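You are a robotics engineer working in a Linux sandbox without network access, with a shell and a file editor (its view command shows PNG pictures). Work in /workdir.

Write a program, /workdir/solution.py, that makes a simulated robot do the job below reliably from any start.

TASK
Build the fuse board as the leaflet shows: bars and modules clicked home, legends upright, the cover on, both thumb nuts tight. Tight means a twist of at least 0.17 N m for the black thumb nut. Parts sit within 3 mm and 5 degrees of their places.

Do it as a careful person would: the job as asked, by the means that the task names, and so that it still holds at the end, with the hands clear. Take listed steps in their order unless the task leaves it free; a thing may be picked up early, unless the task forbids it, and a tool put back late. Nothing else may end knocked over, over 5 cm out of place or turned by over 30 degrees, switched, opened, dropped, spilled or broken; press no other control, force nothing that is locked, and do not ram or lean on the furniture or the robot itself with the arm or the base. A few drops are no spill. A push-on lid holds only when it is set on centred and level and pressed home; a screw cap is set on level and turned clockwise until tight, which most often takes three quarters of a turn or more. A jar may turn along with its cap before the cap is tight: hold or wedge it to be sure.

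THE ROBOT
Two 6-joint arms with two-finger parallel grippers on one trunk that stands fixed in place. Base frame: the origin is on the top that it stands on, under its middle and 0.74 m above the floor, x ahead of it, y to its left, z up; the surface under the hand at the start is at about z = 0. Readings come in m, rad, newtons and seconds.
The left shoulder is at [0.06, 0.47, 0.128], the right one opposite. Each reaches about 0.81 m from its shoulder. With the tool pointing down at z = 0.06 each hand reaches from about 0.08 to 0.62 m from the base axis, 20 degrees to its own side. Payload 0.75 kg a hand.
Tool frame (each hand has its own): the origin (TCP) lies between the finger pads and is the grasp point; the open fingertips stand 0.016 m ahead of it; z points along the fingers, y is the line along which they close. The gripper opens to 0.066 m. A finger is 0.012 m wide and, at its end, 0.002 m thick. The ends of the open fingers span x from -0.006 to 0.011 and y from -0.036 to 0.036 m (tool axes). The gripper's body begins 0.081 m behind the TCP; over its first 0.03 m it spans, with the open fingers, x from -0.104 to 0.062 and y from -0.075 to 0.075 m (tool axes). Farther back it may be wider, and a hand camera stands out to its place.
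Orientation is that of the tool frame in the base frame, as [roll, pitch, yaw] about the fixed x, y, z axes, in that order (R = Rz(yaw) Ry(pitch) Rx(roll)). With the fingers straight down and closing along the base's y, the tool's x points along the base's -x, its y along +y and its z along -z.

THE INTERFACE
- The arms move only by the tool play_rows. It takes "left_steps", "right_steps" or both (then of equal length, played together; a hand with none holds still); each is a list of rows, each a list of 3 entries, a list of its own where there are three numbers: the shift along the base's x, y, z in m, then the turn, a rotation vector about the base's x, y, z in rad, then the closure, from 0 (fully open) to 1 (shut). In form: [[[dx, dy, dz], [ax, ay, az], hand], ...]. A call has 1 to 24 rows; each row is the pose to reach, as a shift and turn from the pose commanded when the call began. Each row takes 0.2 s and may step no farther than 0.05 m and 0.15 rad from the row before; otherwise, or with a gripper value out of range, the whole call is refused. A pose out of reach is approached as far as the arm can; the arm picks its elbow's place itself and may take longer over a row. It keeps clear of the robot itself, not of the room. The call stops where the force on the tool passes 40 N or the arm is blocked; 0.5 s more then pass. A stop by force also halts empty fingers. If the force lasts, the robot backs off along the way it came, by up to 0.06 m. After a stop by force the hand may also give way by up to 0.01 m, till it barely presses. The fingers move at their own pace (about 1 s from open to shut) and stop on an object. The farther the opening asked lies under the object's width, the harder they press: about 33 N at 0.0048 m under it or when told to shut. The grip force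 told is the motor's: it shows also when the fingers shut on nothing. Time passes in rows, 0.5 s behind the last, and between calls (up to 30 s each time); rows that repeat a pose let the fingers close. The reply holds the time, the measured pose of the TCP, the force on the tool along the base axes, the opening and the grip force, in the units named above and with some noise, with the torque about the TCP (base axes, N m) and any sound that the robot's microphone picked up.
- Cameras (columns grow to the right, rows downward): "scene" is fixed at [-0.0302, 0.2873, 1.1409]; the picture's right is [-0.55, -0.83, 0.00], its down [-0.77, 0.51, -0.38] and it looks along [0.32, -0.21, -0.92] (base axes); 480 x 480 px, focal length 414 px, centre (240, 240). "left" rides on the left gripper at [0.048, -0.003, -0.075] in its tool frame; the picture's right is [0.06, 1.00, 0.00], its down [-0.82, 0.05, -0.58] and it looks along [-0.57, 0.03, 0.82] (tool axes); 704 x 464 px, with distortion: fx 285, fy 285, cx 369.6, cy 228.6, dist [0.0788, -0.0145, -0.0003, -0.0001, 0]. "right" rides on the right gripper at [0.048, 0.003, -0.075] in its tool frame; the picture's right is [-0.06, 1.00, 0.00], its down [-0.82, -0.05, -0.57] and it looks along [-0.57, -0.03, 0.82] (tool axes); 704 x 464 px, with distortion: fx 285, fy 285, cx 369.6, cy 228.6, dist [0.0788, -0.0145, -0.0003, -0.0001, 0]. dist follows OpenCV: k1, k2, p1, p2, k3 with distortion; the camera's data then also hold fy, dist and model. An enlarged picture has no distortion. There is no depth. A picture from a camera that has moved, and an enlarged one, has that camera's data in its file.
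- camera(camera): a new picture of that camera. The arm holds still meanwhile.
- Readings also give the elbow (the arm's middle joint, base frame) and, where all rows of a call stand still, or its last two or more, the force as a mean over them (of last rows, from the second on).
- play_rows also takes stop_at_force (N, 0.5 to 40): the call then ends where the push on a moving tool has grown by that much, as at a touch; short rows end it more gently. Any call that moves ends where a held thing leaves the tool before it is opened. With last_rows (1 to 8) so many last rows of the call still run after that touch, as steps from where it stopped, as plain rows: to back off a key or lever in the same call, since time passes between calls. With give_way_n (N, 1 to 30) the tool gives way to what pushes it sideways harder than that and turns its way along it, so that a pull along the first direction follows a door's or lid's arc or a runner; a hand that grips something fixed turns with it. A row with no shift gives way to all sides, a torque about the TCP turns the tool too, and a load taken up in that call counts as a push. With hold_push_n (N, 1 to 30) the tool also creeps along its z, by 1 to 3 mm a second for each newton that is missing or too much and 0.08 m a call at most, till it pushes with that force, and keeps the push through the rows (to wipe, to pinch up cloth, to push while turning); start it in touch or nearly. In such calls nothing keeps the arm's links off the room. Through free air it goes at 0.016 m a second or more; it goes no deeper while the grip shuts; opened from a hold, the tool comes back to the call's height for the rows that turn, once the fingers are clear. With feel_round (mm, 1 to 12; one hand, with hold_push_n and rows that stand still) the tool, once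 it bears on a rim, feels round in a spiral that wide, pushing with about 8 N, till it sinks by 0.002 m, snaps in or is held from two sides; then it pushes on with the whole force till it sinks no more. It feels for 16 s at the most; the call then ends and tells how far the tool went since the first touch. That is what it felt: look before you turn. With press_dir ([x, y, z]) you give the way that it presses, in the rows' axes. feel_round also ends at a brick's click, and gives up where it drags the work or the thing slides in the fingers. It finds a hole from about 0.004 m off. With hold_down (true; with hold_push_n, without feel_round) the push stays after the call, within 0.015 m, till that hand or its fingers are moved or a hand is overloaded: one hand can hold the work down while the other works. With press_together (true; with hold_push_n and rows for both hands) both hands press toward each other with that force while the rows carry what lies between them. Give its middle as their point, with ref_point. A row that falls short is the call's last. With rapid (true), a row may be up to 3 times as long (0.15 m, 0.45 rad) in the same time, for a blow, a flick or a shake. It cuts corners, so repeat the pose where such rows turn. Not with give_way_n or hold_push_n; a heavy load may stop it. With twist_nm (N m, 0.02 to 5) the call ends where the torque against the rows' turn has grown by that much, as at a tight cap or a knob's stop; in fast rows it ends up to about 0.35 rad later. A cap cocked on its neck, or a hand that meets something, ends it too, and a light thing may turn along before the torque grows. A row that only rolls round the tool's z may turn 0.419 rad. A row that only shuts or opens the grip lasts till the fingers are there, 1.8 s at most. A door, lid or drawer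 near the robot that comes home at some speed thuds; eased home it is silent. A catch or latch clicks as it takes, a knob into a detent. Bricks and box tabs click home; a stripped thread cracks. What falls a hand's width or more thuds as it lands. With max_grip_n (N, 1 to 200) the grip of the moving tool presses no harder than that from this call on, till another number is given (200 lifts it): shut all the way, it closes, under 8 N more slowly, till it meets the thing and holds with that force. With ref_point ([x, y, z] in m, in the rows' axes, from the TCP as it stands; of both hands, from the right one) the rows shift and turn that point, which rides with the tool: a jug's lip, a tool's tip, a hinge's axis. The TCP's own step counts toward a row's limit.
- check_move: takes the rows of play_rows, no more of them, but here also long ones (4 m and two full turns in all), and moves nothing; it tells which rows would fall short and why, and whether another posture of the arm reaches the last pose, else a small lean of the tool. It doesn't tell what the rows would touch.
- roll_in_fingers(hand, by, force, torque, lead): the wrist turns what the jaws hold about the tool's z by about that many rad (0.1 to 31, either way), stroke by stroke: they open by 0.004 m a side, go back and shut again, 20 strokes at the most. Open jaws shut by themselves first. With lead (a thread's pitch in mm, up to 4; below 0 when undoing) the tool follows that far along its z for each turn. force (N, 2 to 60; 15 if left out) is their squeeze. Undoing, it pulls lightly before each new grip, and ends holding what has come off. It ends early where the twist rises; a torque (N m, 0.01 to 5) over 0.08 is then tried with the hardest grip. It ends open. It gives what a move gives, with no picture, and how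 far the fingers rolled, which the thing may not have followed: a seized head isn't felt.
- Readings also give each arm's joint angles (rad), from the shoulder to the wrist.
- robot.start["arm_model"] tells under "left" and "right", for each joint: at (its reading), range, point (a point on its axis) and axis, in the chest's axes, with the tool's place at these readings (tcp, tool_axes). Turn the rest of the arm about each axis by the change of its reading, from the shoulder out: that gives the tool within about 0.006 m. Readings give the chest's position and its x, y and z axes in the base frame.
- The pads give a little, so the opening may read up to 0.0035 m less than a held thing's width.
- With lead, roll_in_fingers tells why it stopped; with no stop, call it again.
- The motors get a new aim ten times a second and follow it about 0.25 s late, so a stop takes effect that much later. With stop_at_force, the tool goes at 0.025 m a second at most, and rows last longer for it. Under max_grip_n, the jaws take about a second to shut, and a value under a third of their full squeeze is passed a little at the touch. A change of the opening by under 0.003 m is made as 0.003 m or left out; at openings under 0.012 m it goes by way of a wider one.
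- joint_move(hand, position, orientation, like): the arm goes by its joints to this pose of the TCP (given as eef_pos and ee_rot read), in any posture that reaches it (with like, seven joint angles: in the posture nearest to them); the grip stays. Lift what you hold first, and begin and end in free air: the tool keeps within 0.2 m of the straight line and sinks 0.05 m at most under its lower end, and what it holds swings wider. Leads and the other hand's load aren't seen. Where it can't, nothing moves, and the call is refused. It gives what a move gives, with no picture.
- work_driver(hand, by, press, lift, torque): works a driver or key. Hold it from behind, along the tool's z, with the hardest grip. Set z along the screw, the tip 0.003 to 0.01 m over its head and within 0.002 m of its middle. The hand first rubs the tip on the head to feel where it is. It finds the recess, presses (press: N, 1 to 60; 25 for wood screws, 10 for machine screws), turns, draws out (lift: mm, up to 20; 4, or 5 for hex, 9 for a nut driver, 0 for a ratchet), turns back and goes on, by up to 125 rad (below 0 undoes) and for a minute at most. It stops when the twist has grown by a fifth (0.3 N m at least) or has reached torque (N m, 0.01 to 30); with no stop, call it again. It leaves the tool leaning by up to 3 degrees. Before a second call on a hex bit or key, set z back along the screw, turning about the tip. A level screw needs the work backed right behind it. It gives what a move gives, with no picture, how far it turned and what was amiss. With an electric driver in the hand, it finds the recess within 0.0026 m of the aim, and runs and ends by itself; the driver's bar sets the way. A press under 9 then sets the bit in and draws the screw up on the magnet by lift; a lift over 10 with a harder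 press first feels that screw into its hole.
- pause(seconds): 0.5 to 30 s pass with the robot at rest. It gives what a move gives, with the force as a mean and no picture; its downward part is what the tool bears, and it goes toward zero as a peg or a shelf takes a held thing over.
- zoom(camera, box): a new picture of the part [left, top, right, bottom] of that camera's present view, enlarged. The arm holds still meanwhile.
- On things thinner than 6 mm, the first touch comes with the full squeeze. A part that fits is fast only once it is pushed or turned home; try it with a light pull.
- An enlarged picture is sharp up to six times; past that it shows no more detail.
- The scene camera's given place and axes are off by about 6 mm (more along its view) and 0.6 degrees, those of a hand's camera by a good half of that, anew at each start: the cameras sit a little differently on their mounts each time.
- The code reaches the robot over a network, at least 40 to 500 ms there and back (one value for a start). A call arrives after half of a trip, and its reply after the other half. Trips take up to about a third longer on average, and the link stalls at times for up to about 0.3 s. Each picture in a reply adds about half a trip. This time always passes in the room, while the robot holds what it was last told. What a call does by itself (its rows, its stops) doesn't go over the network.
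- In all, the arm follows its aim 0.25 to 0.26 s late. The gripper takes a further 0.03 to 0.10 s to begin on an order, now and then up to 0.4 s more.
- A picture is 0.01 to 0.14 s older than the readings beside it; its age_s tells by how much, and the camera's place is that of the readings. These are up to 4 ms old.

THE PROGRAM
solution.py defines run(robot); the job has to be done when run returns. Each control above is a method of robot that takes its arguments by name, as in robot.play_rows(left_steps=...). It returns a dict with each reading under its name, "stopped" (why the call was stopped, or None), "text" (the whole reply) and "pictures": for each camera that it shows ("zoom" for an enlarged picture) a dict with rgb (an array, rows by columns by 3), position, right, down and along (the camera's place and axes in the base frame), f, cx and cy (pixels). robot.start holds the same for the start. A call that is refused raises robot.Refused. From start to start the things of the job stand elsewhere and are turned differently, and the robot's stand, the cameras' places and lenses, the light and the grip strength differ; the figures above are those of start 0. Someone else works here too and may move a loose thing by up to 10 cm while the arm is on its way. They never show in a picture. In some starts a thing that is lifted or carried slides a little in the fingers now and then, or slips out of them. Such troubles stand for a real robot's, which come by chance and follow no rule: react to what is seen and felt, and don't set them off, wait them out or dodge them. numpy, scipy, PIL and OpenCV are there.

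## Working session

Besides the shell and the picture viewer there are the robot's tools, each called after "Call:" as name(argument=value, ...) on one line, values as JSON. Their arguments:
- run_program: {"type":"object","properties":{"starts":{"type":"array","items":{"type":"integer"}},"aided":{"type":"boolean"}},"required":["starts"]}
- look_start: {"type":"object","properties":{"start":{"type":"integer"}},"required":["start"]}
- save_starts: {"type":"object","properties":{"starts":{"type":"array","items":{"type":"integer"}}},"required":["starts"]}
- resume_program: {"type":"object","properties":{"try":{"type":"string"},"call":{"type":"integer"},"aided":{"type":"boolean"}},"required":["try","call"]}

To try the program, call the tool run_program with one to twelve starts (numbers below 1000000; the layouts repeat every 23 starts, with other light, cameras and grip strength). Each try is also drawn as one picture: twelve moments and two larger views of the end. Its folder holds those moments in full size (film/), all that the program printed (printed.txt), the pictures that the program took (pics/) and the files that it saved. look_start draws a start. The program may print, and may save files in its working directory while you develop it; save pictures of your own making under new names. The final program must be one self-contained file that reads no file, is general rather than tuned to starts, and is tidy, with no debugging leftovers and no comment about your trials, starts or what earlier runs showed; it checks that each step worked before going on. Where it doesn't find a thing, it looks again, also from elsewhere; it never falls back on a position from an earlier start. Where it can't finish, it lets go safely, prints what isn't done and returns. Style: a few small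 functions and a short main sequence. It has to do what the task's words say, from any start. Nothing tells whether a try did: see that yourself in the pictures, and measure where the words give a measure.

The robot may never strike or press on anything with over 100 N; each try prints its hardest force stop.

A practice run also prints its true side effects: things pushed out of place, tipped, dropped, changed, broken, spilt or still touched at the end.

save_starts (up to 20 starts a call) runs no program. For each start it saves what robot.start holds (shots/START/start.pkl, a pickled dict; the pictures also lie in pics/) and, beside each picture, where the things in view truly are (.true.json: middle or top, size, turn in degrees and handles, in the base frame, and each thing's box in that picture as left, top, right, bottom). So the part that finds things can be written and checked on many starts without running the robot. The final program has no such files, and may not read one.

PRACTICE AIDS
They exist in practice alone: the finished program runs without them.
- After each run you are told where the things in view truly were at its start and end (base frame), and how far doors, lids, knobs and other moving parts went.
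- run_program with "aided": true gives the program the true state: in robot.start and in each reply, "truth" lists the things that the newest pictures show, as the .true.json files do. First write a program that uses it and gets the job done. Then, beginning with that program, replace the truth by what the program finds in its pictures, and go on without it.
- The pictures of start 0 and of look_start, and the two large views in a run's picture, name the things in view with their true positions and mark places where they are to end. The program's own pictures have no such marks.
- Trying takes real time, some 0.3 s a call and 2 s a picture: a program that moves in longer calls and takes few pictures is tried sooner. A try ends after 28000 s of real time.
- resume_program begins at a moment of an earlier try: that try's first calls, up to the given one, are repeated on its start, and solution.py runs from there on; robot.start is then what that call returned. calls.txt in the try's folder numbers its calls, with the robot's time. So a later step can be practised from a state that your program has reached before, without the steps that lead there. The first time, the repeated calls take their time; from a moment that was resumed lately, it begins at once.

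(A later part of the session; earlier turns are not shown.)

```bash
cd /workdir; cat src/j_work.py x_main1.py x_dev.py
```

```text
# ---------------------------------------------------------------- handling

def reach(bench, arm, T):
    travel(bench, arm, arm.joints(T))


def close_on(pick, part):
    arm, grasp = pick.arm, pick.grasp
    arm.move(arm.line(part.T @ grasp.G, .007))
    if apart(part.T @ grasp.G, arm.tool())[0] > 2 * MM:
        arm.move(arm.line(part.T @ grasp.G))
    LOG("at grasp", gap(part.T @ grasp.G, arm.tool()) / U)
    arm.open_to(0)
    LOG("width", arm.opening / MM, grasp.width / MM)
    if not -.005 < arm.opening - grasp.width < .003:
        let_go(arm, pick.opening)
        raise Setback(f"the fingers missed the {part.kind.name}")
    arm.held, arm.grip, arm.clicked = part, grasp.G, False


def let_go(arm, opening, back=.03):
    """Opens the hand where it is and draws it back along the fingers."""
    arm.relax()
    if arm.held:
        arm.held.T, arm.held = arm.tool() @ inv(arm.grip), None
    arm.open_to(opening)
    arm.withdraw(-back * arm.tool()[:3, 2])


def pick_up(planner, pick):
    bench, part, arm, planned = planner.bench, planner.part, pick.arm, planner.part.T
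    LOG("pick", part.kind.name, arm.side, lean(part.T @ pick.grasp.G) / DEG, apply(pick.grasp.G, PAD) / MM, pick.grasp.G[:3, 2], pick.opening)
    park(bench, bench.other(arm))
    reach(bench, arm, hovers(part.T @ pick.grasp.G, pick.opening)[0])
    see_part(bench, arm, part)
    opening = apart(planned, part.T)[1] < 20 * DEG and planner.opening(arm, pick.grasp, part.T)
    if not opening:
        raise Setback(f"the {part.kind.name} lies otherwise than it seemed")
    arm.open_to(opening)
    arm.move(arm.line(hovers(part.T @ pick.grasp.G, opening)[1]))
    see_part(bench, arm, part)
    close_on(pick, part)
    arm.withdraw(.03 * Z)


def set_down(bench, arm, T):
    """Leaves the held part on the bench at pose T."""
    part, opening = arm.held, arm.opening + .014
    LOG("set down", T[:3, 3] / MM, lean(T @ arm.grip) / DEG)
    reach(bench, arm, shifted(T, .03 * Z) @ arm.grip)
    see_load(bench, arm)
    arm.move(arm.line(shifted(T, .005 * Z) @ arm.grip))
    arm.follow(arm.line(shifted(T, -.003 * Z) @ arm.grip, .002))
    LOG("down", gap(T @ arm.grip, arm.tool()) / U)
    let_go(arm, opening)
    part.T = T


def hand_over(bench, give, take, T):
    """Passes the held part to the other hand at pose T."""
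    part = give.arm.held
    LOG("hand over", T[:3, 3] / MM, apply(take.grasp.G, PAD) / MM, take.grasp.G[:3, 2])
    reach(bench, give.arm, T @ give.arm.grip)
    see_load(bench, give.arm)
    reach(bench, take.arm, part.T @ take.grasp.G @ pose(-.07 * Z))
    take.arm.open_to(take.opening)
    see_part(bench, take.arm, part)
    take.arm.move(take.arm.line(part.T @ take.grasp.G @ pose(-.03 * Z)))
    see_part(bench, take.arm, part)
    close_on(take, part)
    let_go(give.arm, give.opening, .07)
    park(bench, give.arm)


def shove(planner):
    """Pushes a part with the shut fingertips to where there is more room."""
    bench, part, plan = planner.bench, planner.part, planner.next_shove()
    if plan is None:
        lose(bench, part)
        raise Setback(f"the {part.kind.name} can be neither taken nor shoved")
    arm, T, way = plan
    LOG("shove", part.kind.name, arm.side, way / MM, lean(T) / DEG)
    park(bench, bench.other(arm))
    reach(bench, arm, hovers(T, 0)[0])
    before = apply(part.T, part.kind.shape.middle)
    see_part(bench, arm, part)
    T = shifted(T, (apply(part.T, part.kind.shape.middle) - before) * [1, 1, 0])
    arm.open_to(0)
    arm.move(arm.line(hovers(T, 0)[1]) + [arm.joints(T)])
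    arm.follow(arm.line(shifted(T, way + 3 * MM * normalised(way)), .004))
    let_go(arm, 0)
    part.T = shifted(part.T, way)
    lose(bench, part)


def move_aside(planner, suits):
    """Puts a part where it suits better, or else shoves it."""
    move = planner.by_the_bench(planner.part.T, planner.kind.rests, suits)
    if move is None:
        return shove(planner)
    pick_up(planner, move.pick)
    set_down(planner.bench, move.pick.arm, move.goal)


def fetch(bench, kind, seat):
    """Gets a part into a hand that can seat it, turning it on the bench or between the hands if need be.

    Gives the arm and the pose that the part is to take.
    """
    for _ in range(8):
        part = locate(bench, kind)
        planner = Planner(bench, part, seat)
        if not planner.seat_is_free():
            other = min(bench.loose(), key=lambda p: clearance([(p.kind.shape, p.T)], [(kind.shape, seat)], .3))
            move_aside(Planner(bench, other, other.T), lambda T: apart(T, seat)[0] > .1)
            continue
        move = planner.next_move()
        if move is None:
            shove(planner) if part.sure else lose(bench, part)
            continue
        pick_up(planner, move.pick)
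        if move.handover:
            hand_over(bench, move.pick, *move.handover)
            return move.handover[0].arm, move.goal
        if move.seats:
            return move.pick.arm, move.goal
        set_down(bench, move.pick.arm, move.goal)
    raise Setback(f"the {kind.name} cannot be got into a grip that seats it")


def miss(arm, target):
    """How far the held part's corners are from the target at most, along and across it, and how high it is."""
    shape, T = arm.held.kind.shape, inv(target) @ arm.tool() @ inv(arm.grip)
    corners = block(*np.c_[shape.low, shape.high].ravel()[:4], 0, 0)
    return np.r_[abs(apply(T, corners) - corners)[:, :2].max(0), T[2, 3]]


def bring(bench, arm, target):
    """Takes the held part to a little over its seat, measuring on the way how it lies in the hand."""
    part = arm.held
    reach(bench, arm, over(bench, part.kind, target, CRUISE - target[2, 3]) @ arm.grip)
    see_load(bench, arm)
    if not Planner(bench, part, target).clear_way(arm, Grasp(arm.grip, arm.opening + MM), target, -1.5 * MM):
        raise Setback(f"the {part.kind.name} lies badly in the hand")
    arm.move(arm.line(over(bench, part.kind, target, part.kind.entry + .012) @ arm.grip))
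    see_load(bench, arm)


def rub(arm, T):
    """Slides the held part round and round pose T, ever wider, and rocks it about the vertical."""
    twist = .6 * MM / arm.held.kind.shape.radius
    arm.follow([arm.joints(moved(T, np.r_[r * MM * np.cos(4 * r), r * MM * np.sin(4 * r), 0, 0, 0, r * twist * np.sin(1.6 * r)]) @ arm.grip)
                for r in [*np.linspace(1, 5, 20), 0]])


def enter(bench, arm, target):
    """Lowers the held part into the mouth of its seat; anew while it comes down on the rim."""
    kind = arm.held.kind
    above, below = (over(bench, kind, target, kind.entry + height) for height in (.004, -.007))
    for attempt in range(12):
        arm.move(arm.line(above @ arm.grip))
        if attempt % 4 == 3 or attempt and not kind.play:
            see_load(bench, arm)
            arm.move(arm.line(above @ arm.grip))
        LOG("above", gap(above @ arm.grip, arm.tool()) / U)
        arm.follow(arm.line(below @ arm.grip, .0025))
        LOG("peck", miss(arm, below) / MM - [0, 0, 7], gap(below, arm.tool() @ inv(arm.grip)) / U, arm.force)
        if not kind.play and miss(arm, below)[2] > .004:
            rub(arm, below)
            LOG("rubbed", miss(arm, below) / MM - [0, 0, 7], arm.force)
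        along, across, high = miss(arm, below)
        if high < .004 or max(along, across) < kind.play or arm.clicked:
            return
    raise Setback(f"the {kind.name} does not go into its seat")


def press_home(bench, arm, target):
    """Pushes the held part down, ever harder till it clicks or lies on its seat."""
    kind = arm.held.kind
    arm.follow(arm.line(over(bench, kind, target, 0) @ arm.grip, .003))
    for newtons in (16, 24, 32, 38) if kind.play else (10, 20):
        if arm.clicked:
            break
        arm.push(over(bench, kind, target, 0) @ arm.grip, newtons)
        LOG("pushed", newtons, gap(target, arm.tool() @ inv(arm.grip)) / U, arm.clicked)
        if not kind.play and miss(arm, target)[2] < 1.5 * MM:
            break


def screw_down(bench, arm, target):
    """Turns the held nut clockwise till it is tight."""
    for _ in range(5):
        arm.call("roll_in_fingers", hand=arm.side, by=31, force=20, torque=.25, lead=1.0)
        LOG("rolled", gap(target, arm.tool() @ inv(arm.grip)) / U, arm.opening)
        if "twist" in arm.reply["text"].lower() or "torque" in str(arm.reply["stopped"]):
            break


def insert(bench, arm, target):
    """Seats the held part, lets go of it and checks it by sight."""
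    part, opening = arm.held, release_opening(arm.opening + .002)
    bring(bench, arm, target)
    enter(bench, arm, target)
    (screw_down if part.kind is NUT_KIND else press_home)(bench, arm, target)
    let_go(arm, opening)
    see_part(bench, arm, part)
    off = gap(target, part.T)
    LOG("left", off / U, arm.clicked)
    if np.linalg.norm(off[:2]) > 2.5 * MM or off[2] > (2.5 if arm.clicked or not part.kind.play else .9) * MM:
        raise Setback(f"the {part.kind.name} is not home")
    part.T, part.seated = target, True


def free_hand(bench, arm):
    """Puts down what the hand holds, or notes where it fell."""
    arm.relax()
    part = arm.held
    if part and arm.opening < .002:
        part.T, arm.held = arm.tool() @ inv(arm.grip), None
        lose(bench, part)
        arm.open_to(.03)
    elif part and bench.other(arm).held is part:
        let_go(arm, arm.opening + .01, .07)
    elif part:
        arm.withdraw(max(0, CRUISE - lowest(load(arm, arm.tool()))) * Z)
        park(bench, bench.other(arm))
        rests = part.kind.rests + ON_X + ON_Y + UPSIDE_DOWN
        for R in rests:
            for T in Planner(bench, part, part.T).resting_places(arm, Grasp(arm.grip, arm.opening), [R]):
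                return set_down(bench, arm, T)
        raise Setback(f"no place to put the {part.kind.name} down")


def persist(bench, job, tries=6):
    """Does a job, and after a setback frees the hands and starts it anew."""
    for attempt in range(tries):
        try:
            for arm in bench.arms if attempt else ():
                free_hand(bench, arm)
            return job()
        except Setback as setback:
            LOG("SETBACK", setback)
            if attempt == tries - 1:
                raise


def stage_nuts(bench):
    """Moves the nuts that the finished board would keep the hands from."""
    board, nuts = copy.copy(bench), sorted((part for part in bench.loose() if part.kind is NUT_KIND), key=lambda part: -part.T[1, 3])
    board.parts = [Part(kind, bench.box @ seat) for kind in KINDS[:-1] for seat in kind.seats] + nuts
    for nut, seat in zip(nuts, NUT_KIND.seats):
        later = Planner(board, nut, bench.box @ seat)
        if not later.directly(nut.T):
            move_aside(Planner(bench, nut, later.seat), later.directly)
def save_state(bench, step):
    arms = [{k: v if k != "eye" else dict(f=v.f, centre=v.centre, free=np.zeros(v.free.shape, bool), T=v.T) for k, v in a.__dict__.items() if k not in ("robot", "reply", "held")} for a in bench.arms]
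    pickle.dump(dict(box=bench.box, parts=[(p.kind.name, p.T, p.seated) for p in bench.parts], arms=arms, step=step, t=DEV["t"]), open("st%02d.pkl" % step, "wb"))
STEPS = [(kind, seat) for kind in KINDS for seat in kind.seats]
def restore(robot):
    import glob
    for f in sorted(glob.glob("/workdir/runs/*/st[0-9][0-9].pkl"))[::-1]:
        d = pickle.load(open(f, "rb"))
        if abs(d["t"] - robot.start["t"]) < 15 and all(abs(np.delete(robot.start[a["side"] + "_joint angles"], 2) * a["signs"] - a["q"]).max() < .01 for a in d["arms"]):
            bench = Bench.__new__(Bench); bench.box, bench.lost_at, bench.arms, bench.parts = d["box"], None, [], []
            for a in d["arms"]:
                arm = Arm.__new__(Arm); arm.__dict__.update(a); arm.robot, arm.held, arm.synced = robot, None, False; arm.read(robot.start); bench.arms.append(arm)
                arm.eye = View.__new__(View); arm.eye.__dict__.update(a["eye"])
            for n, T, s in d["parts"]:
                bench.parts.append(Part([k for k in KINDS if k.name == n][0], T)); bench.parts[-1].seated = s
            LOG("restored", f)
            return bench, d["step"]
def run(robot):
    done = ""
    try:
        if robot.start["t"] > 1:
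            bench, step0 = restore(robot); DEV['bench'] = bench
        else:
            bench, step0 = Bench(robot), 0; DEV['bench'] = bench
            find_box(bench)
            LOG("box", bench.box[:3, 3] / MM, turn_of(bench.box) / DEG)
            survey(bench)
            pickle.dump(dict(box=bench.box, parts=[(p.kind.name, p.T) for p in bench.parts], arms=[(a.error, a.mount, a.q) for a in bench.arms]), open("state.pkl", "wb"))
        for step, (kind, seat) in enumerate(STEPS):
            if step < step0 or step not in TODO: continue
            save_state(bench, step)
            LOG("=====", step, kind.name, round(time.time() - DEV["t0"]))
            try:
                if step == 7: persist(bench, lambda: stage_nuts(bench))
                persist(bench, lambda: insert(bench, *fetch(bench, kind, bench.box @ seat)), TRIES)
                done += "+"
            except Setback as s:
                done += "-"; LOG("FAILED", s)
                persist(bench, lambda: [free_hand(bench, a) for a in bench.arms], 2)
                for p in bench.loose():
                    if p.kind is kind and apart(p.T, bench.box @ seat)[0] < .01: p.seated = True
        for arm in bench.arms: park(bench, arm)
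    except Exception:
        LOG(traceback.format_exc()); print(traceback.format_exc().strip().split('\n')[-1][:100])
    pickle.dump(MOVES, open('moves.pkl', 'wb'))
    print(done, round(time.time() - DEV["t0"]))
TODO, TRIES = range(0, 20), 3


import os, time, pickle, traceback
U = np.repeat([MM, DEG], 3)
DEV = dict(n=0, t0=time.time(), t=0, calls=0, log=open("log.txt", "w", buffering=1))
def _f(a):
    if isinstance(a, np.ndarray): return "[" + " ".join(_f(x) for x in a.ravel()) + "]"
    if isinstance(a, (float, np.floating)): return ("%.2f" if abs(a) < 1 else "%.1f") % a
    return str(a)
def LOG(*a): DEV["log"].write("%5.0f c%d %s\n" % (DEV["t"], DEV["calls"], " ".join(_f(x) for x in a)))
def FOUND(name, T, share, gain, right):
    if name.startswith("=>"): LOG(name, T[:3, 3] / MM, T[2, :3], share, gain * 1e6, right)
def CALL(arm, control, arguments):
    r = arm.reply; DEV["t"] = r["t"]; DEV["calls"] += 1
    rest = " | ".join(l for l in r["text"].split("\n") if not l.startswith(("left_", "right_", "chest", "t:", "left joints", "right joints", "heard", "stops so far", "stopped in")) and l.strip())
    if r["stopped"] or r.get("heard") or rest: LOG("REPLY", control, r["stopped"], r.get("heard", ""), rest[:260])
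def _draw(v, things, others):
    a = np.ascontiguousarray(np.clip(255 * (v.rgb / 255.) ** .7, 0, 255).astype(np.uint8))
    P, uv, n, L, *_ = outline(v, things, others, 9999); t = np.c_[n[:, 1], -n[:, 0]] * np.minimum(L, 30)[:, None] * .2
    for p, q in zip(uv - t, uv + t): cv2.line(a, tuple(np.int32(p * 16)), tuple(np.int32(q * 16)), (255, 0, 255), 1, cv2.LINE_AA, 4)
    return a
def SHOW(tag, views, things, *rest):
    others = []
    if isinstance(things, Bench): th = things.things(); things, others = th[:-3], th[-3:]
    else: others, rest = rest[0], rest[1:]
    for v in views if isinstance(views, list) else [views]:
        DEV["n"] += 1; a = _draw(v, things, others)
        cv2.putText(a, "%d %s" % (DEV["n"], tag), (5, 20), 0, .6, (255, 255, 0), 2)
        cv2.imwrite("s%03d.jpg" % DEV["n"], a[..., ::-1])
        names = {id(s): k for k, s in SHAPES.items()}
        pickle.dump(dict(tag=tag, png=cv2.imencode(".png", v.rgb)[1], f=v.f, centre=v.centre, T=v.T, free=np.packbits(v.free), shape=v.free.shape,
                         things=[(names.get(id(s)), T) for s, T in things], others=[(names.get(id(s)), T) for s, T in others]), open("s%03d.pkl" % DEV["n"], "wb"))
    LOG("#%d" % DEV["n"], tag, *rest)
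SHAPES = dict(box=BOX, mat=MAT, table=TABLE, leaflet=LEAFLET, **{k.name: k.shape for k in KINDS})
MOVES = []
_play, _learn = Arm.play, Arm.learn
def play(self, aims, **options):
    d = dict(side=self.side, q0=self.q.copy(), aim0=self.aim.copy(), aims=np.array(aims), held=self.held and self.held.kind.name, way=self.way.copy(), t0=self.reply["t"])
    out = _play(self, aims, **options)
    d.update(q=self.q.copy(), t=self.reply["t"], force=self.force.copy(), c=DEV["calls"], bias=self.bias.copy()); MOVES.append(d)
    return out
def learn(self, T, doubt):
    MOVES.append(dict(side=self.side, seen=inv(DEV["bench"].box) @ T, doubt=doubt, q=self.q.copy(), aim=self.aim.copy(), way=self.way.copy(), c=DEV["calls"], held=self.held and self.held.kind.name))
    _learn(self, T, doubt)
Arm.play, Arm.learn = play, learn
```

```bash
cd /workdir; cat lg.sh; cat sheet.py; cat dev5.py; cat mock.py; ls runs; ls runs/018* | head -30
```

```text
#!/bin/bash
# lg.sh RUN START [from-regex] [exclude-regex]
d=$(ls -d /workdir/runs/$(printf %03d $1)_start$2); sed -n "/${3:-=====}/,\$p" $d/log.txt | grep -v "None  stops so far" | grep -v " cal \|REPLY.*eef_pos\|REPLY.*joints allow${4:+\\|$4}" | cut -c1-${W:-170}
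from tools import *
import sys
# sheet.py RUN cols scale ST:n,n-m ...
run,cols,scale=int(sys.argv[1]),int(sys.argv[2]),float(sys.argv[3]); out=[]
for a in sys.argv[4:]:
    st,ks=a.split(':'); d=sorted(glob.glob(f'/workdir/runs/{"%03d"%run if run else "*"}_start{st}'))[-1]
    for k in ks.split(','):
        k=list(map(int,k.split('-')))
        for n in range(k[0],k[-1]+1): out.append(im(d+'/s%03d.jpg'%n))
grid(out,cols,'/workdir/v/a.png',scale)
from tools import *
import time,sys,os
for f in sorted(glob.glob('/workdir/src/[a-y]_*.py')): exec(compile(open(f).read(),f,'exec'))
np.set_printoptions(linewidth=200,suppress=True,precision=2)
U=np.repeat([MM,DEG],3); KN={k.name:k for k in KINDS}
SHAPES = dict(box=BOX, mat=MAT, table=TABLE, leaflet=LEAFLET, **{k.name: k.shape for k in KINDS})
def LOG(*a): pass
FOUND=SHOW=CALL=LOG
class Fake:
    class Refused(Exception): pass
    def __init__(s): s.start=start(0)
def rundir(run,st): return sorted(glob.glob(f'/workdir/runs/{"%03d"%run if run else "*"}_start{st}'))[-1]
def bench_of(parts,box=None):
    b=Bench(Fake()); b.box=pose([.305,.045,.009],rot(-Z*np.pi/2)) if box is None else box
    b.parts=[Part(KN[n],levelled(KN[n].shape,T)) for n,T in parts]
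    for a in b.arms: a.q=a.solve(pose([.28, .92 * a.shoulder[1, 3], .3], rot(Y * np.pi)))
    return b
def shot(run,st,n):
    d=pickle.load(open(rundir(run,st)+'/s%03d.pkl'%n,'rb'))
    v=View(dict(rgb=cv2.imdecode(d['png'],1),f=d['f'],cx=d['centre'][0]+.5,cy=d['centre'][1]+.5,position=d['T'][:3,3],right=d['T'][:3,0],down=d['T'][:3,1],along=d['T'][:3,2]))
    v.free=np.unpackbits(d['free'])[:np.prod(d['shape'])].reshape(d['shape'])
    return v,[(SHAPES[n],T) for n,T in d['things'] if n],[(SHAPES[n],T) for n,T in d['others'] if n]
def draw(v,things,others=[],scale=1,g=.7,crop=None,col=(255,0,255),a=None):
    if a is None: a=cv2.resize(gam(v.rgb,g),None,fx=scale,fy=scale,interpolation=cv2.INTER_CUBIC)
    if things:
        P,uv,n,L,c,*_=outline(v,things,others,9999); t=np.c_[n[:,1],-n[:,0]]*np.minimum(L,30)[:,None]*.25
        for p,q in zip(uv-t,uv+t): cv2.line(a,tuple(np.int32(((p+.5)*scale-.5)*16)),tuple(np.int32(((q+.5)*scale-.5)*16)),col,1,cv2.LINE_AA,4)
    if crop is not None: a=a[max(0,int(crop[1]*scale)):int(crop[3]*scale),max(0,int(crop[0]*scale)):int(crop[2]*scale)]
    return np.ascontiguousarray(a)
def closeup(v,shape,T,others=[],size=300,over=True,g=.6,pad=1.15):
    c=v.project(apply(T,shape.middle)); r=pad*shape.radius*v.f/np.linalg.norm(v.T[:3,3]-apply(T,shape.middle)); s=size/2/r
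    A=np.array([[s,0,size/2-s*c[0]],[0,s,size/2-s*c[1]]]); a=cv2.warpAffine(gam(v.rgb,g),A,(size,size),flags=cv2.INTER_CUBIC)
    if over:
        P,uv,n,L,*_=outline(v,[(shape,T)],others,9999); t=np.c_[n[:,1],-n[:,0]]*np.minimum(L,30)[:,None]*.2
        for p,q in zip(uv-t,uv+t): cv2.line(a,tuple(np.int32((p*s+A[:,2])*16)),tuple(np.int32((q*s+A[:,2])*16)),(255,0,255),1,cv2.LINE_AA,4)
    return a
def plot(x,y,w=260,h=200,yr=None,title=''):
    a=np.full((h,w,3),255,np.uint8); x=np.array(x,float); y=np.array(y,float).reshape(len(x),-1)
    y0,y1=yr or (y.min()-1e-6,y.max()+1e-6); fx=lambda x:(x-x.min())/(np.ptp(x)+1e-9)*(w-10)+5; fy=lambda y:h-5-(y-y0)/(y1-y0)*(h-10)
    for g in np.arange(np.ceil(y0/5)*5,y1,5): cv2.line(a,(0,int(fy(g))),(w,int(fy(g))),(120,120,120) if g==0 else (220,220,220),1)
    for k,c in zip(range(y.shape[1]),[(0,0,200),(200,0,0),(0,150,0),(200,120,0)]):
        P=np.c_[fx(x),fy(y[:,k])]; cv2.polylines(a,[np.int32(P*16)],False,c,1,cv2.LINE_AA,4)
    cv2.putText(a,title,(3,12),0,.4,(0,0,0),1); cv2.rectangle(a,(0,0),(w-1,h-1),(0,0,0)); return a
def layout(st):
    fs=sorted(glob.glob(f'/workdir/runs/*_start{st}/state.pkl'))
    if fs and int(fs[-1].split('/')[-2][:3])>=12:
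        d=pickle.load(open(fs[-1],'rb')); b=bench_of(d['parts'],d['box'])
        for a,(e,m,q) in zip(b.arms,d['arms']): a.error,a.mount=e,m
        return b
    return bench_of(pickle.load(open(f'/workdir/v/found{st}.pkl','rb')))
def topview(things,s=500,xr=(.08,.6),yr=(-.48,.6)):
    xy=np.mgrid[xr[1]:xr[0]:-1/s,yr[1]:yr[0]:-1/s].transpose(1,2,0); eye=np.array([.35,0,60])
    rays=np.c_[xy.reshape(-1,2),np.zeros(xy[...,0].size)]-eye; rays/=np.linalg.norm(rays,axis=1,keepdims=True)
    far,paint,_=cast(eye,rays,things); rgb=np.exp(TINTS@np.linalg.inv(TO_TINT))[paint]*215
    h=(eye[2]+far*rays[:,2]).clip(0,1).reshape(xy.shape[:2]); e=np.hypot(*np.gradient(h))>.0008
    a=rgb.reshape(*xy.shape[:2],3).clip(0,255); a[e]*=.6
    return a.astype(np.uint8)
def full_layout(st):
    b=layout(st); b.parts=[p for p in b.parts if not (p.kind.name=='grey blank' and p.T[1,3]>0)]
    B=b.box
    for n,T in (('green earth bar',pose([.48,-.021,.009],rot(-Z*np.pi/2))),('blue neutral bar',pose([.48,.105,.009],rot(-Z*np.pi/2)))):
        if not any(p.kind.name==n for p in b.parts): b.parts.append(Part(KN[n],T))
    for p in b.parts:
        p.T=shifted(p.T,-Z*clearance([(p.kind.shape,p.T)],b.floors()))
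    return b
from dev5 import *
import dev5
class Mock:
    class Refused(Exception): pass
    def __init__(s,b):
        s.b=b; s.t=0; s.cmd={a.side:a.told(a.q) for a in b.arms}; s.close={a.side:0 for a in b.arms}; s.width={a.side:0 for a in b.arms}; s.n=0
    def reply(s,heard=''):
        r=dict(stopped=None,text='twist',t=s.t,heard=heard); s.n+=1
        for a in s.b.arms:
            q=joints_for(inv(a.shoulder)@s.cmd[a.side])[0]; q=q-lead(q,a.way)
            r[a.side+'_joint angles']=np.insert(q*a.signs,2,0); r[a.side+'_contact_force']=[0,0,0]; r[a.side+'_grip_width']=max(.066*(1-s.close[a.side]),s.width[a.side])
            if .066*(1-s.close[a.side])>s.width[a.side]: s.width[a.side]=0
        return r
    def play_rows(s,**k):
        (name,rows),=k.items(); side=name[:-6]; assert len(rows)<=24
        last=np.zeros(6)
        for r in rows:
            d=np.r_[r[0],r[1]]; assert (apart(moved(np.eye(4),last),moved(np.eye(4),d))<[.05,.15]).all(),(last,d); last=d
        s.cmd[side]=moved(s.cmd[side],last); s.close[side]=rows[-1][2]; s.t+=.2*len(rows)+.7
        return s.reply('snap' if len(rows)==9 else '')
    def joint_move(s,hand,position,orientation):
        s.cmd[hand]=pose(position,Rotation.from_euler('xyz',orientation).as_matrix()); return s.reply()
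    def roll_in_fingers(s,**k): return s.reply()
_close=dev5.close_on
def close_on2(pick,part): pick.arm.robot.width[pick.arm.side]=0; o=pick.arm.open_to; pick.arm.open_to=lambda x:(pick.arm.robot.width.__setitem__(pick.arm.side,pick.grasp.width-.001),o(x)); _close(pick,part); del pick.arm.open_to
dev5.close_on=close_on2
dev5.see_part=lambda b,a,p:setattr(p,'T',p.__dict__.pop('goal',p.T))
dev5.see_load=lambda b,a:setattr(a.held,'T',a.tool()@inv(a.grip))
def lose2(b,p): p.sure=True
dev5.lose=lose2
V=int(os.environ.get('V',0))
def LOG(*a):
    if V or a[0] in('SETBACK','shove'): print('   ',*a,flush=True)
dev5.LOG=LOG
_ph=dev5.press_home
def ph(b,a,t): a.held.goal=t; _ph(b,a,t); a.move(a.line(t@a.grip)); a.move(a.line(t@a.grip))
dev5.press_home=dev5.screw_down=ph
for st in sys.argv[1:]:
    b=full_layout(int(st)); r=Mock(b); t0=time.time()
    for a in b.arms: a.robot=r
    try:
        for kind in KINDS:
            if kind is KINDS[4]: persist(b,lambda:stage_nuts(b))
            for seat in kind.seats:
                if not any(p.kind is kind for p in b.loose()): continue
                persist(b,lambda:insert(b,*fetch(b,kind,b.box@seat)),3)
    except Setback as s: print('FAILED',kind.name,s)
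    print(st,'sim %.0f s, %d calls, cpu %.0f'%(r.t,r.n,time.time()-t0),flush=True)
003_start0
004_start13
005_start20
006_start13
007_start13
008_start13
009_start13
010_start0
010_start17
010_start4
011_start1
011_start13
011_start2
011_start20
011_start5
011_start9
012_start17
012_start3
012_start6
013_start10
013_start7
013_start8
014_start7
014_start8
015_start11
015_start12
015_start14
015_start15
015_start16
015_start18
015_start19
015_start21
015_start22
016_start7
016_start8
017_start0
017_start2
017_start20
017_start7
018_start0
018_start2
018_start20
018_start7
runs/018_start0:
calls.txt
film
film.png
log.txt
moves.pkl
pics
printed.txt
s001.jpg
s001.pkl
s002.jpg
s002.pkl
s003.jpg
s003.pkl
s004.jpg
s004.pkl
s005.jpg
s005.pkl
s006.jpg
s006.pkl
s007.jpg
s007.pkl
s008.jpg
s008.pkl
s009.jpg
s009.pkl
s010.jpg
s010.pkl
s011.jpg
s011.pkl
```

View /workdir/start0/pics/000_scene.png

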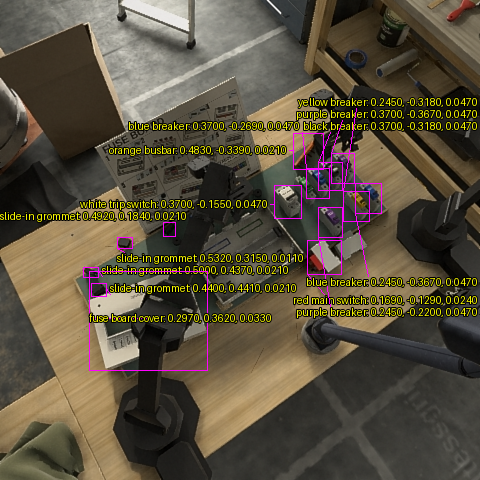

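```bash
cd /workdir; W=150 ./lg.sh 18 7 "=====" "above\|force\|width\|at grasp" | head -150
```

```text
   80 c27 ===== 0 grommet 112
   80 c27 pick grommet left 0.00 [0.00 0.00 15.0] [0.00 0.00 -1.0] 0.03
  106 c28 #19 part grommet 0.46 0.91 [0.86 -0.46 -1.3 -0.29 0.10 0.58]
  110 c30 #20 part grommet 0.46 0.87 [0.46 0.05 1.1 -0.12 0.04 0.04]
  119 c34 #21 load grommet 0.52 [-1.9 0.03 1.3 0.45 -1.2 -0.04]
  122 c35 #22 load grommet 0.52 [-0.27 -0.00 0.19 -0.01 -0.65 -0.00]
  125 c37 peck [0.67 0.32 -5.9] [0.29 -0.66 1.1 -0.32 -0.15 0.09] [0.00 -0.40 2.6]
  131 c40 pushed 10 [-0.04 -0.42 -0.71 0.04 -0.28 -0.03] False
  135 c43 #23 part grommet 0.38 0.93 [-0.20 0.84 1.7 -0.34 0.02 0.01]
  135 c43 left [-0.30 0.49 0.98 -0.00 -0.00 -0.02] False
  135 c43 ===== 1 grommet 169
  135 c43 pick grommet left 0.00 [0.00 0.00 15.0] [0.00 0.00 -1.0] 0.03
  141 c44 #24 part grommet 0.39 0.94 [-0.21 -0.75 0.97 -0.15 0.06 0.13]
  144 c46 #25 part grommet 0.49 0.92 [0.35 0.13 0.05 -0.23 -0.05 -0.03]
  155 c50 #26 load grommet 0.51 [-2.0 0.04 0.46 0.34 -3.8 0.11]
  157 c51 #27 load grommet 0.54 [0.18 -0.02 0.26 0.12 2.1 -0.00]
  160 c53 peck [0.49 0.33 -5.5] [0.27 0.47 1.5 -0.16 -0.21 -0.19] [-1.1 -0.20 10.1]
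  166 c56 pushed 10 [-0.17 -1.4 -1.5 -0.25 -0.11 -0.31] False
  170 c59 #28 part grommet 0.47 0.94 [0.02 2.0 2.6 0.26 0.18 0.23]
  170 c59 left [-0.13 0.53 1.0 0.00 0.00 -0.08] False
  170 c59 ===== 2 grommet 215
  170 c59 pick grommet left 10.0 [0.00 0.00 15.0] [0.17 0.00 -0.98] 0.03
  175 c60 #29 part grommet 0.51 0.92 [0.22 0.10 -1.1 -0.26 0.08 0.83]
  179 c62 #30 part grommet 0.52 0.91 [0.34 -0.14 0.23 -0.18 0.44 0.02]
  188 c66 #31 load grommet 0.59 [-2.0 0.10 1.3 0.05 -0.49 0.04]
  191 c67 #32 load grommet 0.54 [-0.28 -0.04 0.21 0.09 -1.2 0.03]
  194 c69 peck [0.09 0.32 -5.5] [-0.31 -0.09 1.5 -0.27 -0.13 0.02] [1.5 -1.7 12.5]
  199 c72 pushed 10 [-0.65 -1.8 0.25 -0.36 -0.30 -0.10] False
  203 c75 #33 part grommet 0.50 0.88 [0.38 2.2 0.70 0.08 0.27 0.01]
  203 c75 left [-0.28 0.46 0.95 -0.00 -0.00 -0.08] False
  203 c75 ===== 3 grommet 264
  242 c89 => grommet [479.9 201.7 10.4] [0.01 0.00 1.00] 0.54 256.1 0.75
  242 c89 #45 search
  242 c89 pick grommet left 30.0 [0.00 0.00 15.0] [0.50 0.00 -0.87] 0.03
  249 c90 #46 part grommet 0.54 0.86 [0.64 -0.53 0.67 -0.78 0.10 -0.29]
  253 c92 #47 part grommet 0.58 0.84 [-1.0 0.76 -2.0 -0.78 0.57 0.17]
  267 c97 #48 load grommet 0.58 [-1.3 0.09 0.71 0.15 -0.45 0.07]
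  270 c98 #49 load grommet 0.61 [0.18 0.02 -0.35 -0.01 1.1 -0.02]
  272 c100 peck [0.12 0.85 -4.5] [0.77 -0.09 2.5 -0.07 0.00 0.25] [0.30 1.8 9.5]
  278 c103 pushed 10 [0.31 -2.9 -0.36 -0.83 -0.35 -0.02] False
  282 c106 #50 part grommet 0.47 0.68 [-0.60 3.2 1.2 0.55 0.36 -0.01]
  282 c106 left [0.05 0.10 0.99 -0.00 -0.00 0.02] False
  282 c106 ===== 4 blue neutral bar 357
  282 c106 pick blue neutral bar left 0.00 [28.0 4.0 12.0] [-0.00 -1.0 0.00] 0.03
  288 c107 #51 part blue neutral bar 0.46 0.93 [0.06 0.38 1.8 0.42 0.98 0.44]
  292 c109 #52 part blue neutral bar 0.42 0.88 [0.32 0.16 0.46 0.29 0.48 -0.07]
  298 c112 hand over [292.4 -25.3 140.1] [-12.0 0.00 15.0] [0.50 0.00 -0.87]
  302 c113 #53 load blue neutral bar 0.54 [0.72 0.27 -0.39 0.21 0.11 -0.27]
  307 c115 #54 part blue neutral bar 0.55 0.67 [0.27 -0.56 -0.12 -0.94 -1.3 -1.0]
  309 c116 #55 part blue neutral bar 0.55 0.66 [-0.31 -0.31 0.89 0.14 0.45 0.43]
  330 c125 #56 load blue neutral bar 0.48 [0.72 -0.10 0.25 0.23 0.72 0.16]
  333 c126 #57 load blue neutral bar 0.46 [-0.04 -0.00 -0.00 0.02 -0.09 -0.03]
  336 c128 peck [0.67 0.39 -4.9] [0.34 0.67 2.1 0.16 -0.23 0.08] [-1.4 -0.40 5.0]
  341 c131 pushed 16 [-1.0 0.26 -0.71 0.15 0.46 0.09] False
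  345 c133 pushed 24 [-0.62 0.12 -1.1 0.13 0.48 -0.17] False
  347 c134 REPLY play_rows None snap 
  348 c135 pushed 32 [-0.38 0.06 -1.9 0.27 0.53 -0.23] True
  352 c138 #58 part blue neutral bar 0.53 0.66 [0.78 -1.5 3.0 -0.26 -1.7 0.26]
  352 c138 left [0.15 -1.5 1.1 0.00 -0.00 0.03] True
  352 c138 ===== 5 green earth bar 455
  352 c138 pick green earth bar left 20.0 [-28.0 4.0 12.0] [0.34 -0.94 0.00] 0.03
  367 c140 #59 part green earth bar 0.41 0.75 [-0.39 -1.4 -3.5 1.4 -0.12 0.06]
  367 c140 SETBACK the green earth bar lies otherwise than it seemed
  370 c142 pick green earth bar left 30.0 [-12.0 4.0 12.0] [0.50 -0.87 0.00] 0.03
  374 c143 #60 part green earth bar 0.39 0.67 [0.23 -0.20 -0.04 0.92 -0.20 -0.09]
  378 c145 #61 part green earth bar 0.37 0.38 [0.31 -0.15 -0.13 0.36 -0.54 0.13]
  378 c145 SETBACK the green earth bar is not where it was
  394 c151 => green earth bar [464.4 -27.8 19.9] [-0.02 0.98 -0.18] 0.38 1188.8 0.91
  394 c151 #64 search
  394 c151 pick green earth bar right 21.4 [-12.0 4.0 12.0] [0.34 -0.94 0.00] 0.03
  406 c152 #65 part green earth bar 0.38 0.89 [-0.08 0.87 -0.29 0.00 -1.4 -0.15]
  410 c154 #66 part green earth bar 0.32 0.82 [1.3 -1.3 -4.0 -6.8 4.4 -0.30]
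  415 c157 hand over [310.5 19.6 131.4] [28.0 0.00 15.0] [-0.17 0.00 -0.98]
  425 c159 #67 load green earth bar 0.54 [0.17 -0.08 -1.1 -0.34 0.39 0.14]
  430 c161 #68 part green earth bar 0.41 0.40 [0.05 0.00 0.46 -0.43 -0.80 1.2]
  432 c162 #69 part green earth bar 0.42 0.43 [-0.13 -0.65 -0.27 0.04 0.44 -0.36]
  453 c170 #70 load green earth bar 0.35 [-0.15 0.24 0.56 -0.68 1.1 0.15]
  456 c171 #71 load green earth bar 0.33 [0.03 0.02 -0.05 -0.06 0.02 0.02]
  459 c173 peck [0.46 0.63 -4.2] [0.54 -0.43 2.8 -0.11 -0.11 -0.15] [0.30 0.50 12.6]
  463 c175 REPLY play_rows None snap 
  464 c176 pushed 16 [-0.00 -0.27 -0.03 -0.12 0.02 -0.04] True
  468 c179 #72 part green earth bar 0.29 0.58 [0.37 1.6 1.3 0.12 -1.4 -0.11]
  468 c179 left [0.07 1.3 1.3 -0.00 -0.00 -0.15] True
  468 c179 ===== 6 busbar 593
  468 c179 pick busbar right 0.00 [20.0 0.00 14.0] [0.00 0.00 -1.0] 0.02
  477 c181 #73 part busbar 0.34 0.94 [-1.3 -1.0 0.40 0.91 -0.24 -0.33]
  481 c183 #74 part busbar 0.44 0.95 [0.97 -0.50 0.18 0.40 -0.65 0.05]
  494 c188 #75 load busbar 0.58 [-1.00 0.20 -1.2 -0.61 0.33 0.05]
  497 c189 #76 load busbar 0.60 [-0.08 0.10 0.02 -0.28 0.01 0.02]
  500 c191 peck [0.56 0.35 -8.4] [-0.17 -0.52 -1.4 -0.34 0.11 -0.11] [0.60 1.7 1.2]
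  505 c194 pushed 10 [-0.04 -0.00 0.24 0.09 -0.04 0.02] False
  509 c197 #77 part busbar 0.52 0.61 [-0.31 -0.20 0.62 -0.53 0.50 0.05]
  509 c197 left [-0.26 -0.11 0.79 -0.00 0.00 0.07] False
  509 c197 ===== 7 red main switch 646
  509 c197 pick red main switch right 2.4 [7.0 0.00 62.5] [-0.98 0.00 0.17] 0.06
  519 c198 #78 part red main switch 0.51 0.96 [-1.0 -1.5 -3.9 -0.72 2.4 0.17]
  524 c200 #79 part red main switch 0.50 0.93 [0.63 -0.02 0.19 -0.00 -0.24 -0.14]
  531 c204 hand over [293.8 -14.0 104.3] [0.00 0.00 55.0] [0.00 -0.00 -1.0]
  537 c206 #80 load red main switch 0.59 [-0.11 -0.68 -0.93 -1.3 0.66 -0.73]
  542 c208 #81 part red main switch 0.51 0.49 [-2.3 -0.34 -2.0 -1.5 0.07 -0.96]
  545 c209 #82 part red main switch 0.48 0.40 [-0.19 0.40 -0.27 0.01 -0.12 -0.04]
  563 c216 #83 load red main switch 0.33 [0.94 -0.19 -0.67 0.34 0.35 0.23]
  566 c217 #84 load red main switch 0.33 [-0.05 -0.06 0.36 0.08 0.00 -0.06]
  566 c217 #85 load red main switch 0.33 [-0.06 -0.06 0.35 0.08 -0.01 -0.06]
  566 c217 SETBACK the red main switch is not seen in the hand
  570 c219 set down [128.0 132.0 0.00] 0.49
  574 c220 #86 load red main switch 0.32 [-0.14 -0.06 0.19 0.05 -0.12 -0.01]
  574 c220 #87 load red main switch 0.31 [0.11 -0.09 -0.19 0.08 0.14 -0.06]
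  574 c220 SETBACK the red main switch is not seen in the hand
  578 c222 set down [128.0 132.0 0.00] 0.49
  580 c223 #88 load red main switch 0.31 [0.10 0.10 1.8 -0.47 0.56 0.32]
  580 c223 #89 load red main switch 0.31 [0.06 -0.23 1.9 -0.20 0.60 0.30]
  580 c223 SETBACK the red main switch is not seen in the hand
  580 c223 FAILED the red main switch is not seen in the hand
  585 c225 set down [128.0 132.0 0.00] 0.49
  587 c226 #90 load red main switch 0.31 [0.03 -0.15 2.1 -0.28 0.68 0.19]
  587 c226 #91 load red main switch 0.30 [0.02 -0.23 2.1 -0.23 0.71 0.21]
  587 c226 SETBACK the red main switch is not seen in the hand
  591 c228 set down [128.0 132.0 0.00] 0.49
  593 c229 #92 load red main switch 0.34 [-0.14 -0.08 0.26 0.07 -0.12 -0.02]
  596 c231 down [0.65 -0.08 0.67 -0.16 -0.07 0.02]
  603 c237 ===== 8 white trip switch 776
  603 c237 pick white trip switch right 10.0 [7.0 0.00 62.5] [-0.98 0.00 0.17] 0.06
  615 c239 #93 part white trip switch 0.69 0.98 [0.76 0.50 0.01 -1.7 -0.57 -0.03]
  618 c241 #94 part white trip switch 0.66 0.97 [0.25 -0.88 -1.1 -1.7 -0.85 0.01]
  624 c244 hand over [293.8 -14.0 104.3] [0.00 0.00 55.0] [0.00 -0.00 -1.0]
  633 c246 #95 load white trip switch 0.61 [-0.19 0.31 0.31 -1.6 -0.47 0.54]
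  638 c248 #96 part white trip switch 0.52 0.87 [-2.7 -0.21 -2.5 -0.68 -0.46 -0.86]
  640 c249 #97 part white trip switch 0.48 0.78 [-0.11 0.19 -0.04 -0.45 -0.07 -0.02]
  659 c257 #98 load white trip switch 0.43 [-1.6 0.02 0.05 0.10 -0.38 -0.25]
  662 c258 #99 load white trip switch 0.41 [0.02 0.03 -0.00 -0.01 -0.00 -0.04]
  665 c260 peck [1.8 0.35 -1.3] [-0.31 -1.8 5.7 -0.42 -0.19 -0.07] [-1.8 1.9 11.7]
  668 c262 peck [1.1 1.1 -0.75] [1.1 -1.1 6.2 -0.39 -0.24 0.08] [-0.80 2.2 11.2]
  673 c265 pushed 16 [0.45 0.37 2.2 -0.23 -0.26 -0.07] False
  675 c266 REPLY play_rows None snap 
  676 c267 pushed 24 [0.13 -0.05 0.04 -0.29 -0.17 -0.03] True
  680 c270 #100 part white trip switch 0.38 0.53 [-0.16 0.61 -0.06 0.15 0.95 -0.10]
  680 c270 left [0.49 0.66 -0.03 -0.00 0.00 -0.13] True
  680 c270 ===== 9 black breaker 889
  680 c270 pick black breaker right 20.0 [3.5 0.00 57.5] [-0.34 0.00 -0.94] 0.06
  689 c272 #101 part black breaker 0.60 0.83 [-3.0 -1.8 -4.9 -0.40 -0.24 -0.42]
  692 c274 #102 part black breaker 0.63 0.85 [-0.08 -0.62 -0.80 -0.19 -0.13 -0.11]
  703 c278 #103 load black breaker 0.53 [0.45 0.44 -0.53 -0.50 0.03 -0.17]
  706 c279 #104 load black breaker 0.49 [-0.06 -0.65 0.52 0.68 0.18 0.14]
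  709 c281 peck [0.74 2.0 -1.6] [1.9 0.51 5.4 0.49 0.13 -0.33] [0.30 -0.90 13.9]
  712 c283 peck [0.31 0.95 -1.5] [0.91 -0.12 5.5 0.21 -0.27 0.25] [-0.40 -3.0 11.9]
  716 c286 pushed 16 [1.7 0.76 3.1 0.39 -0.01 0.21] False
  719 c287 REPLY play_rows None snap 
  720 c288 pushed 24 [0.31 0.72 -1.6 0.08 0.20 0.13] True
  724 c291 #105 part black breaker 0.51 0.83 [-0.28 -1.2 1.0 -0.60 -0.48 -0.09]
```

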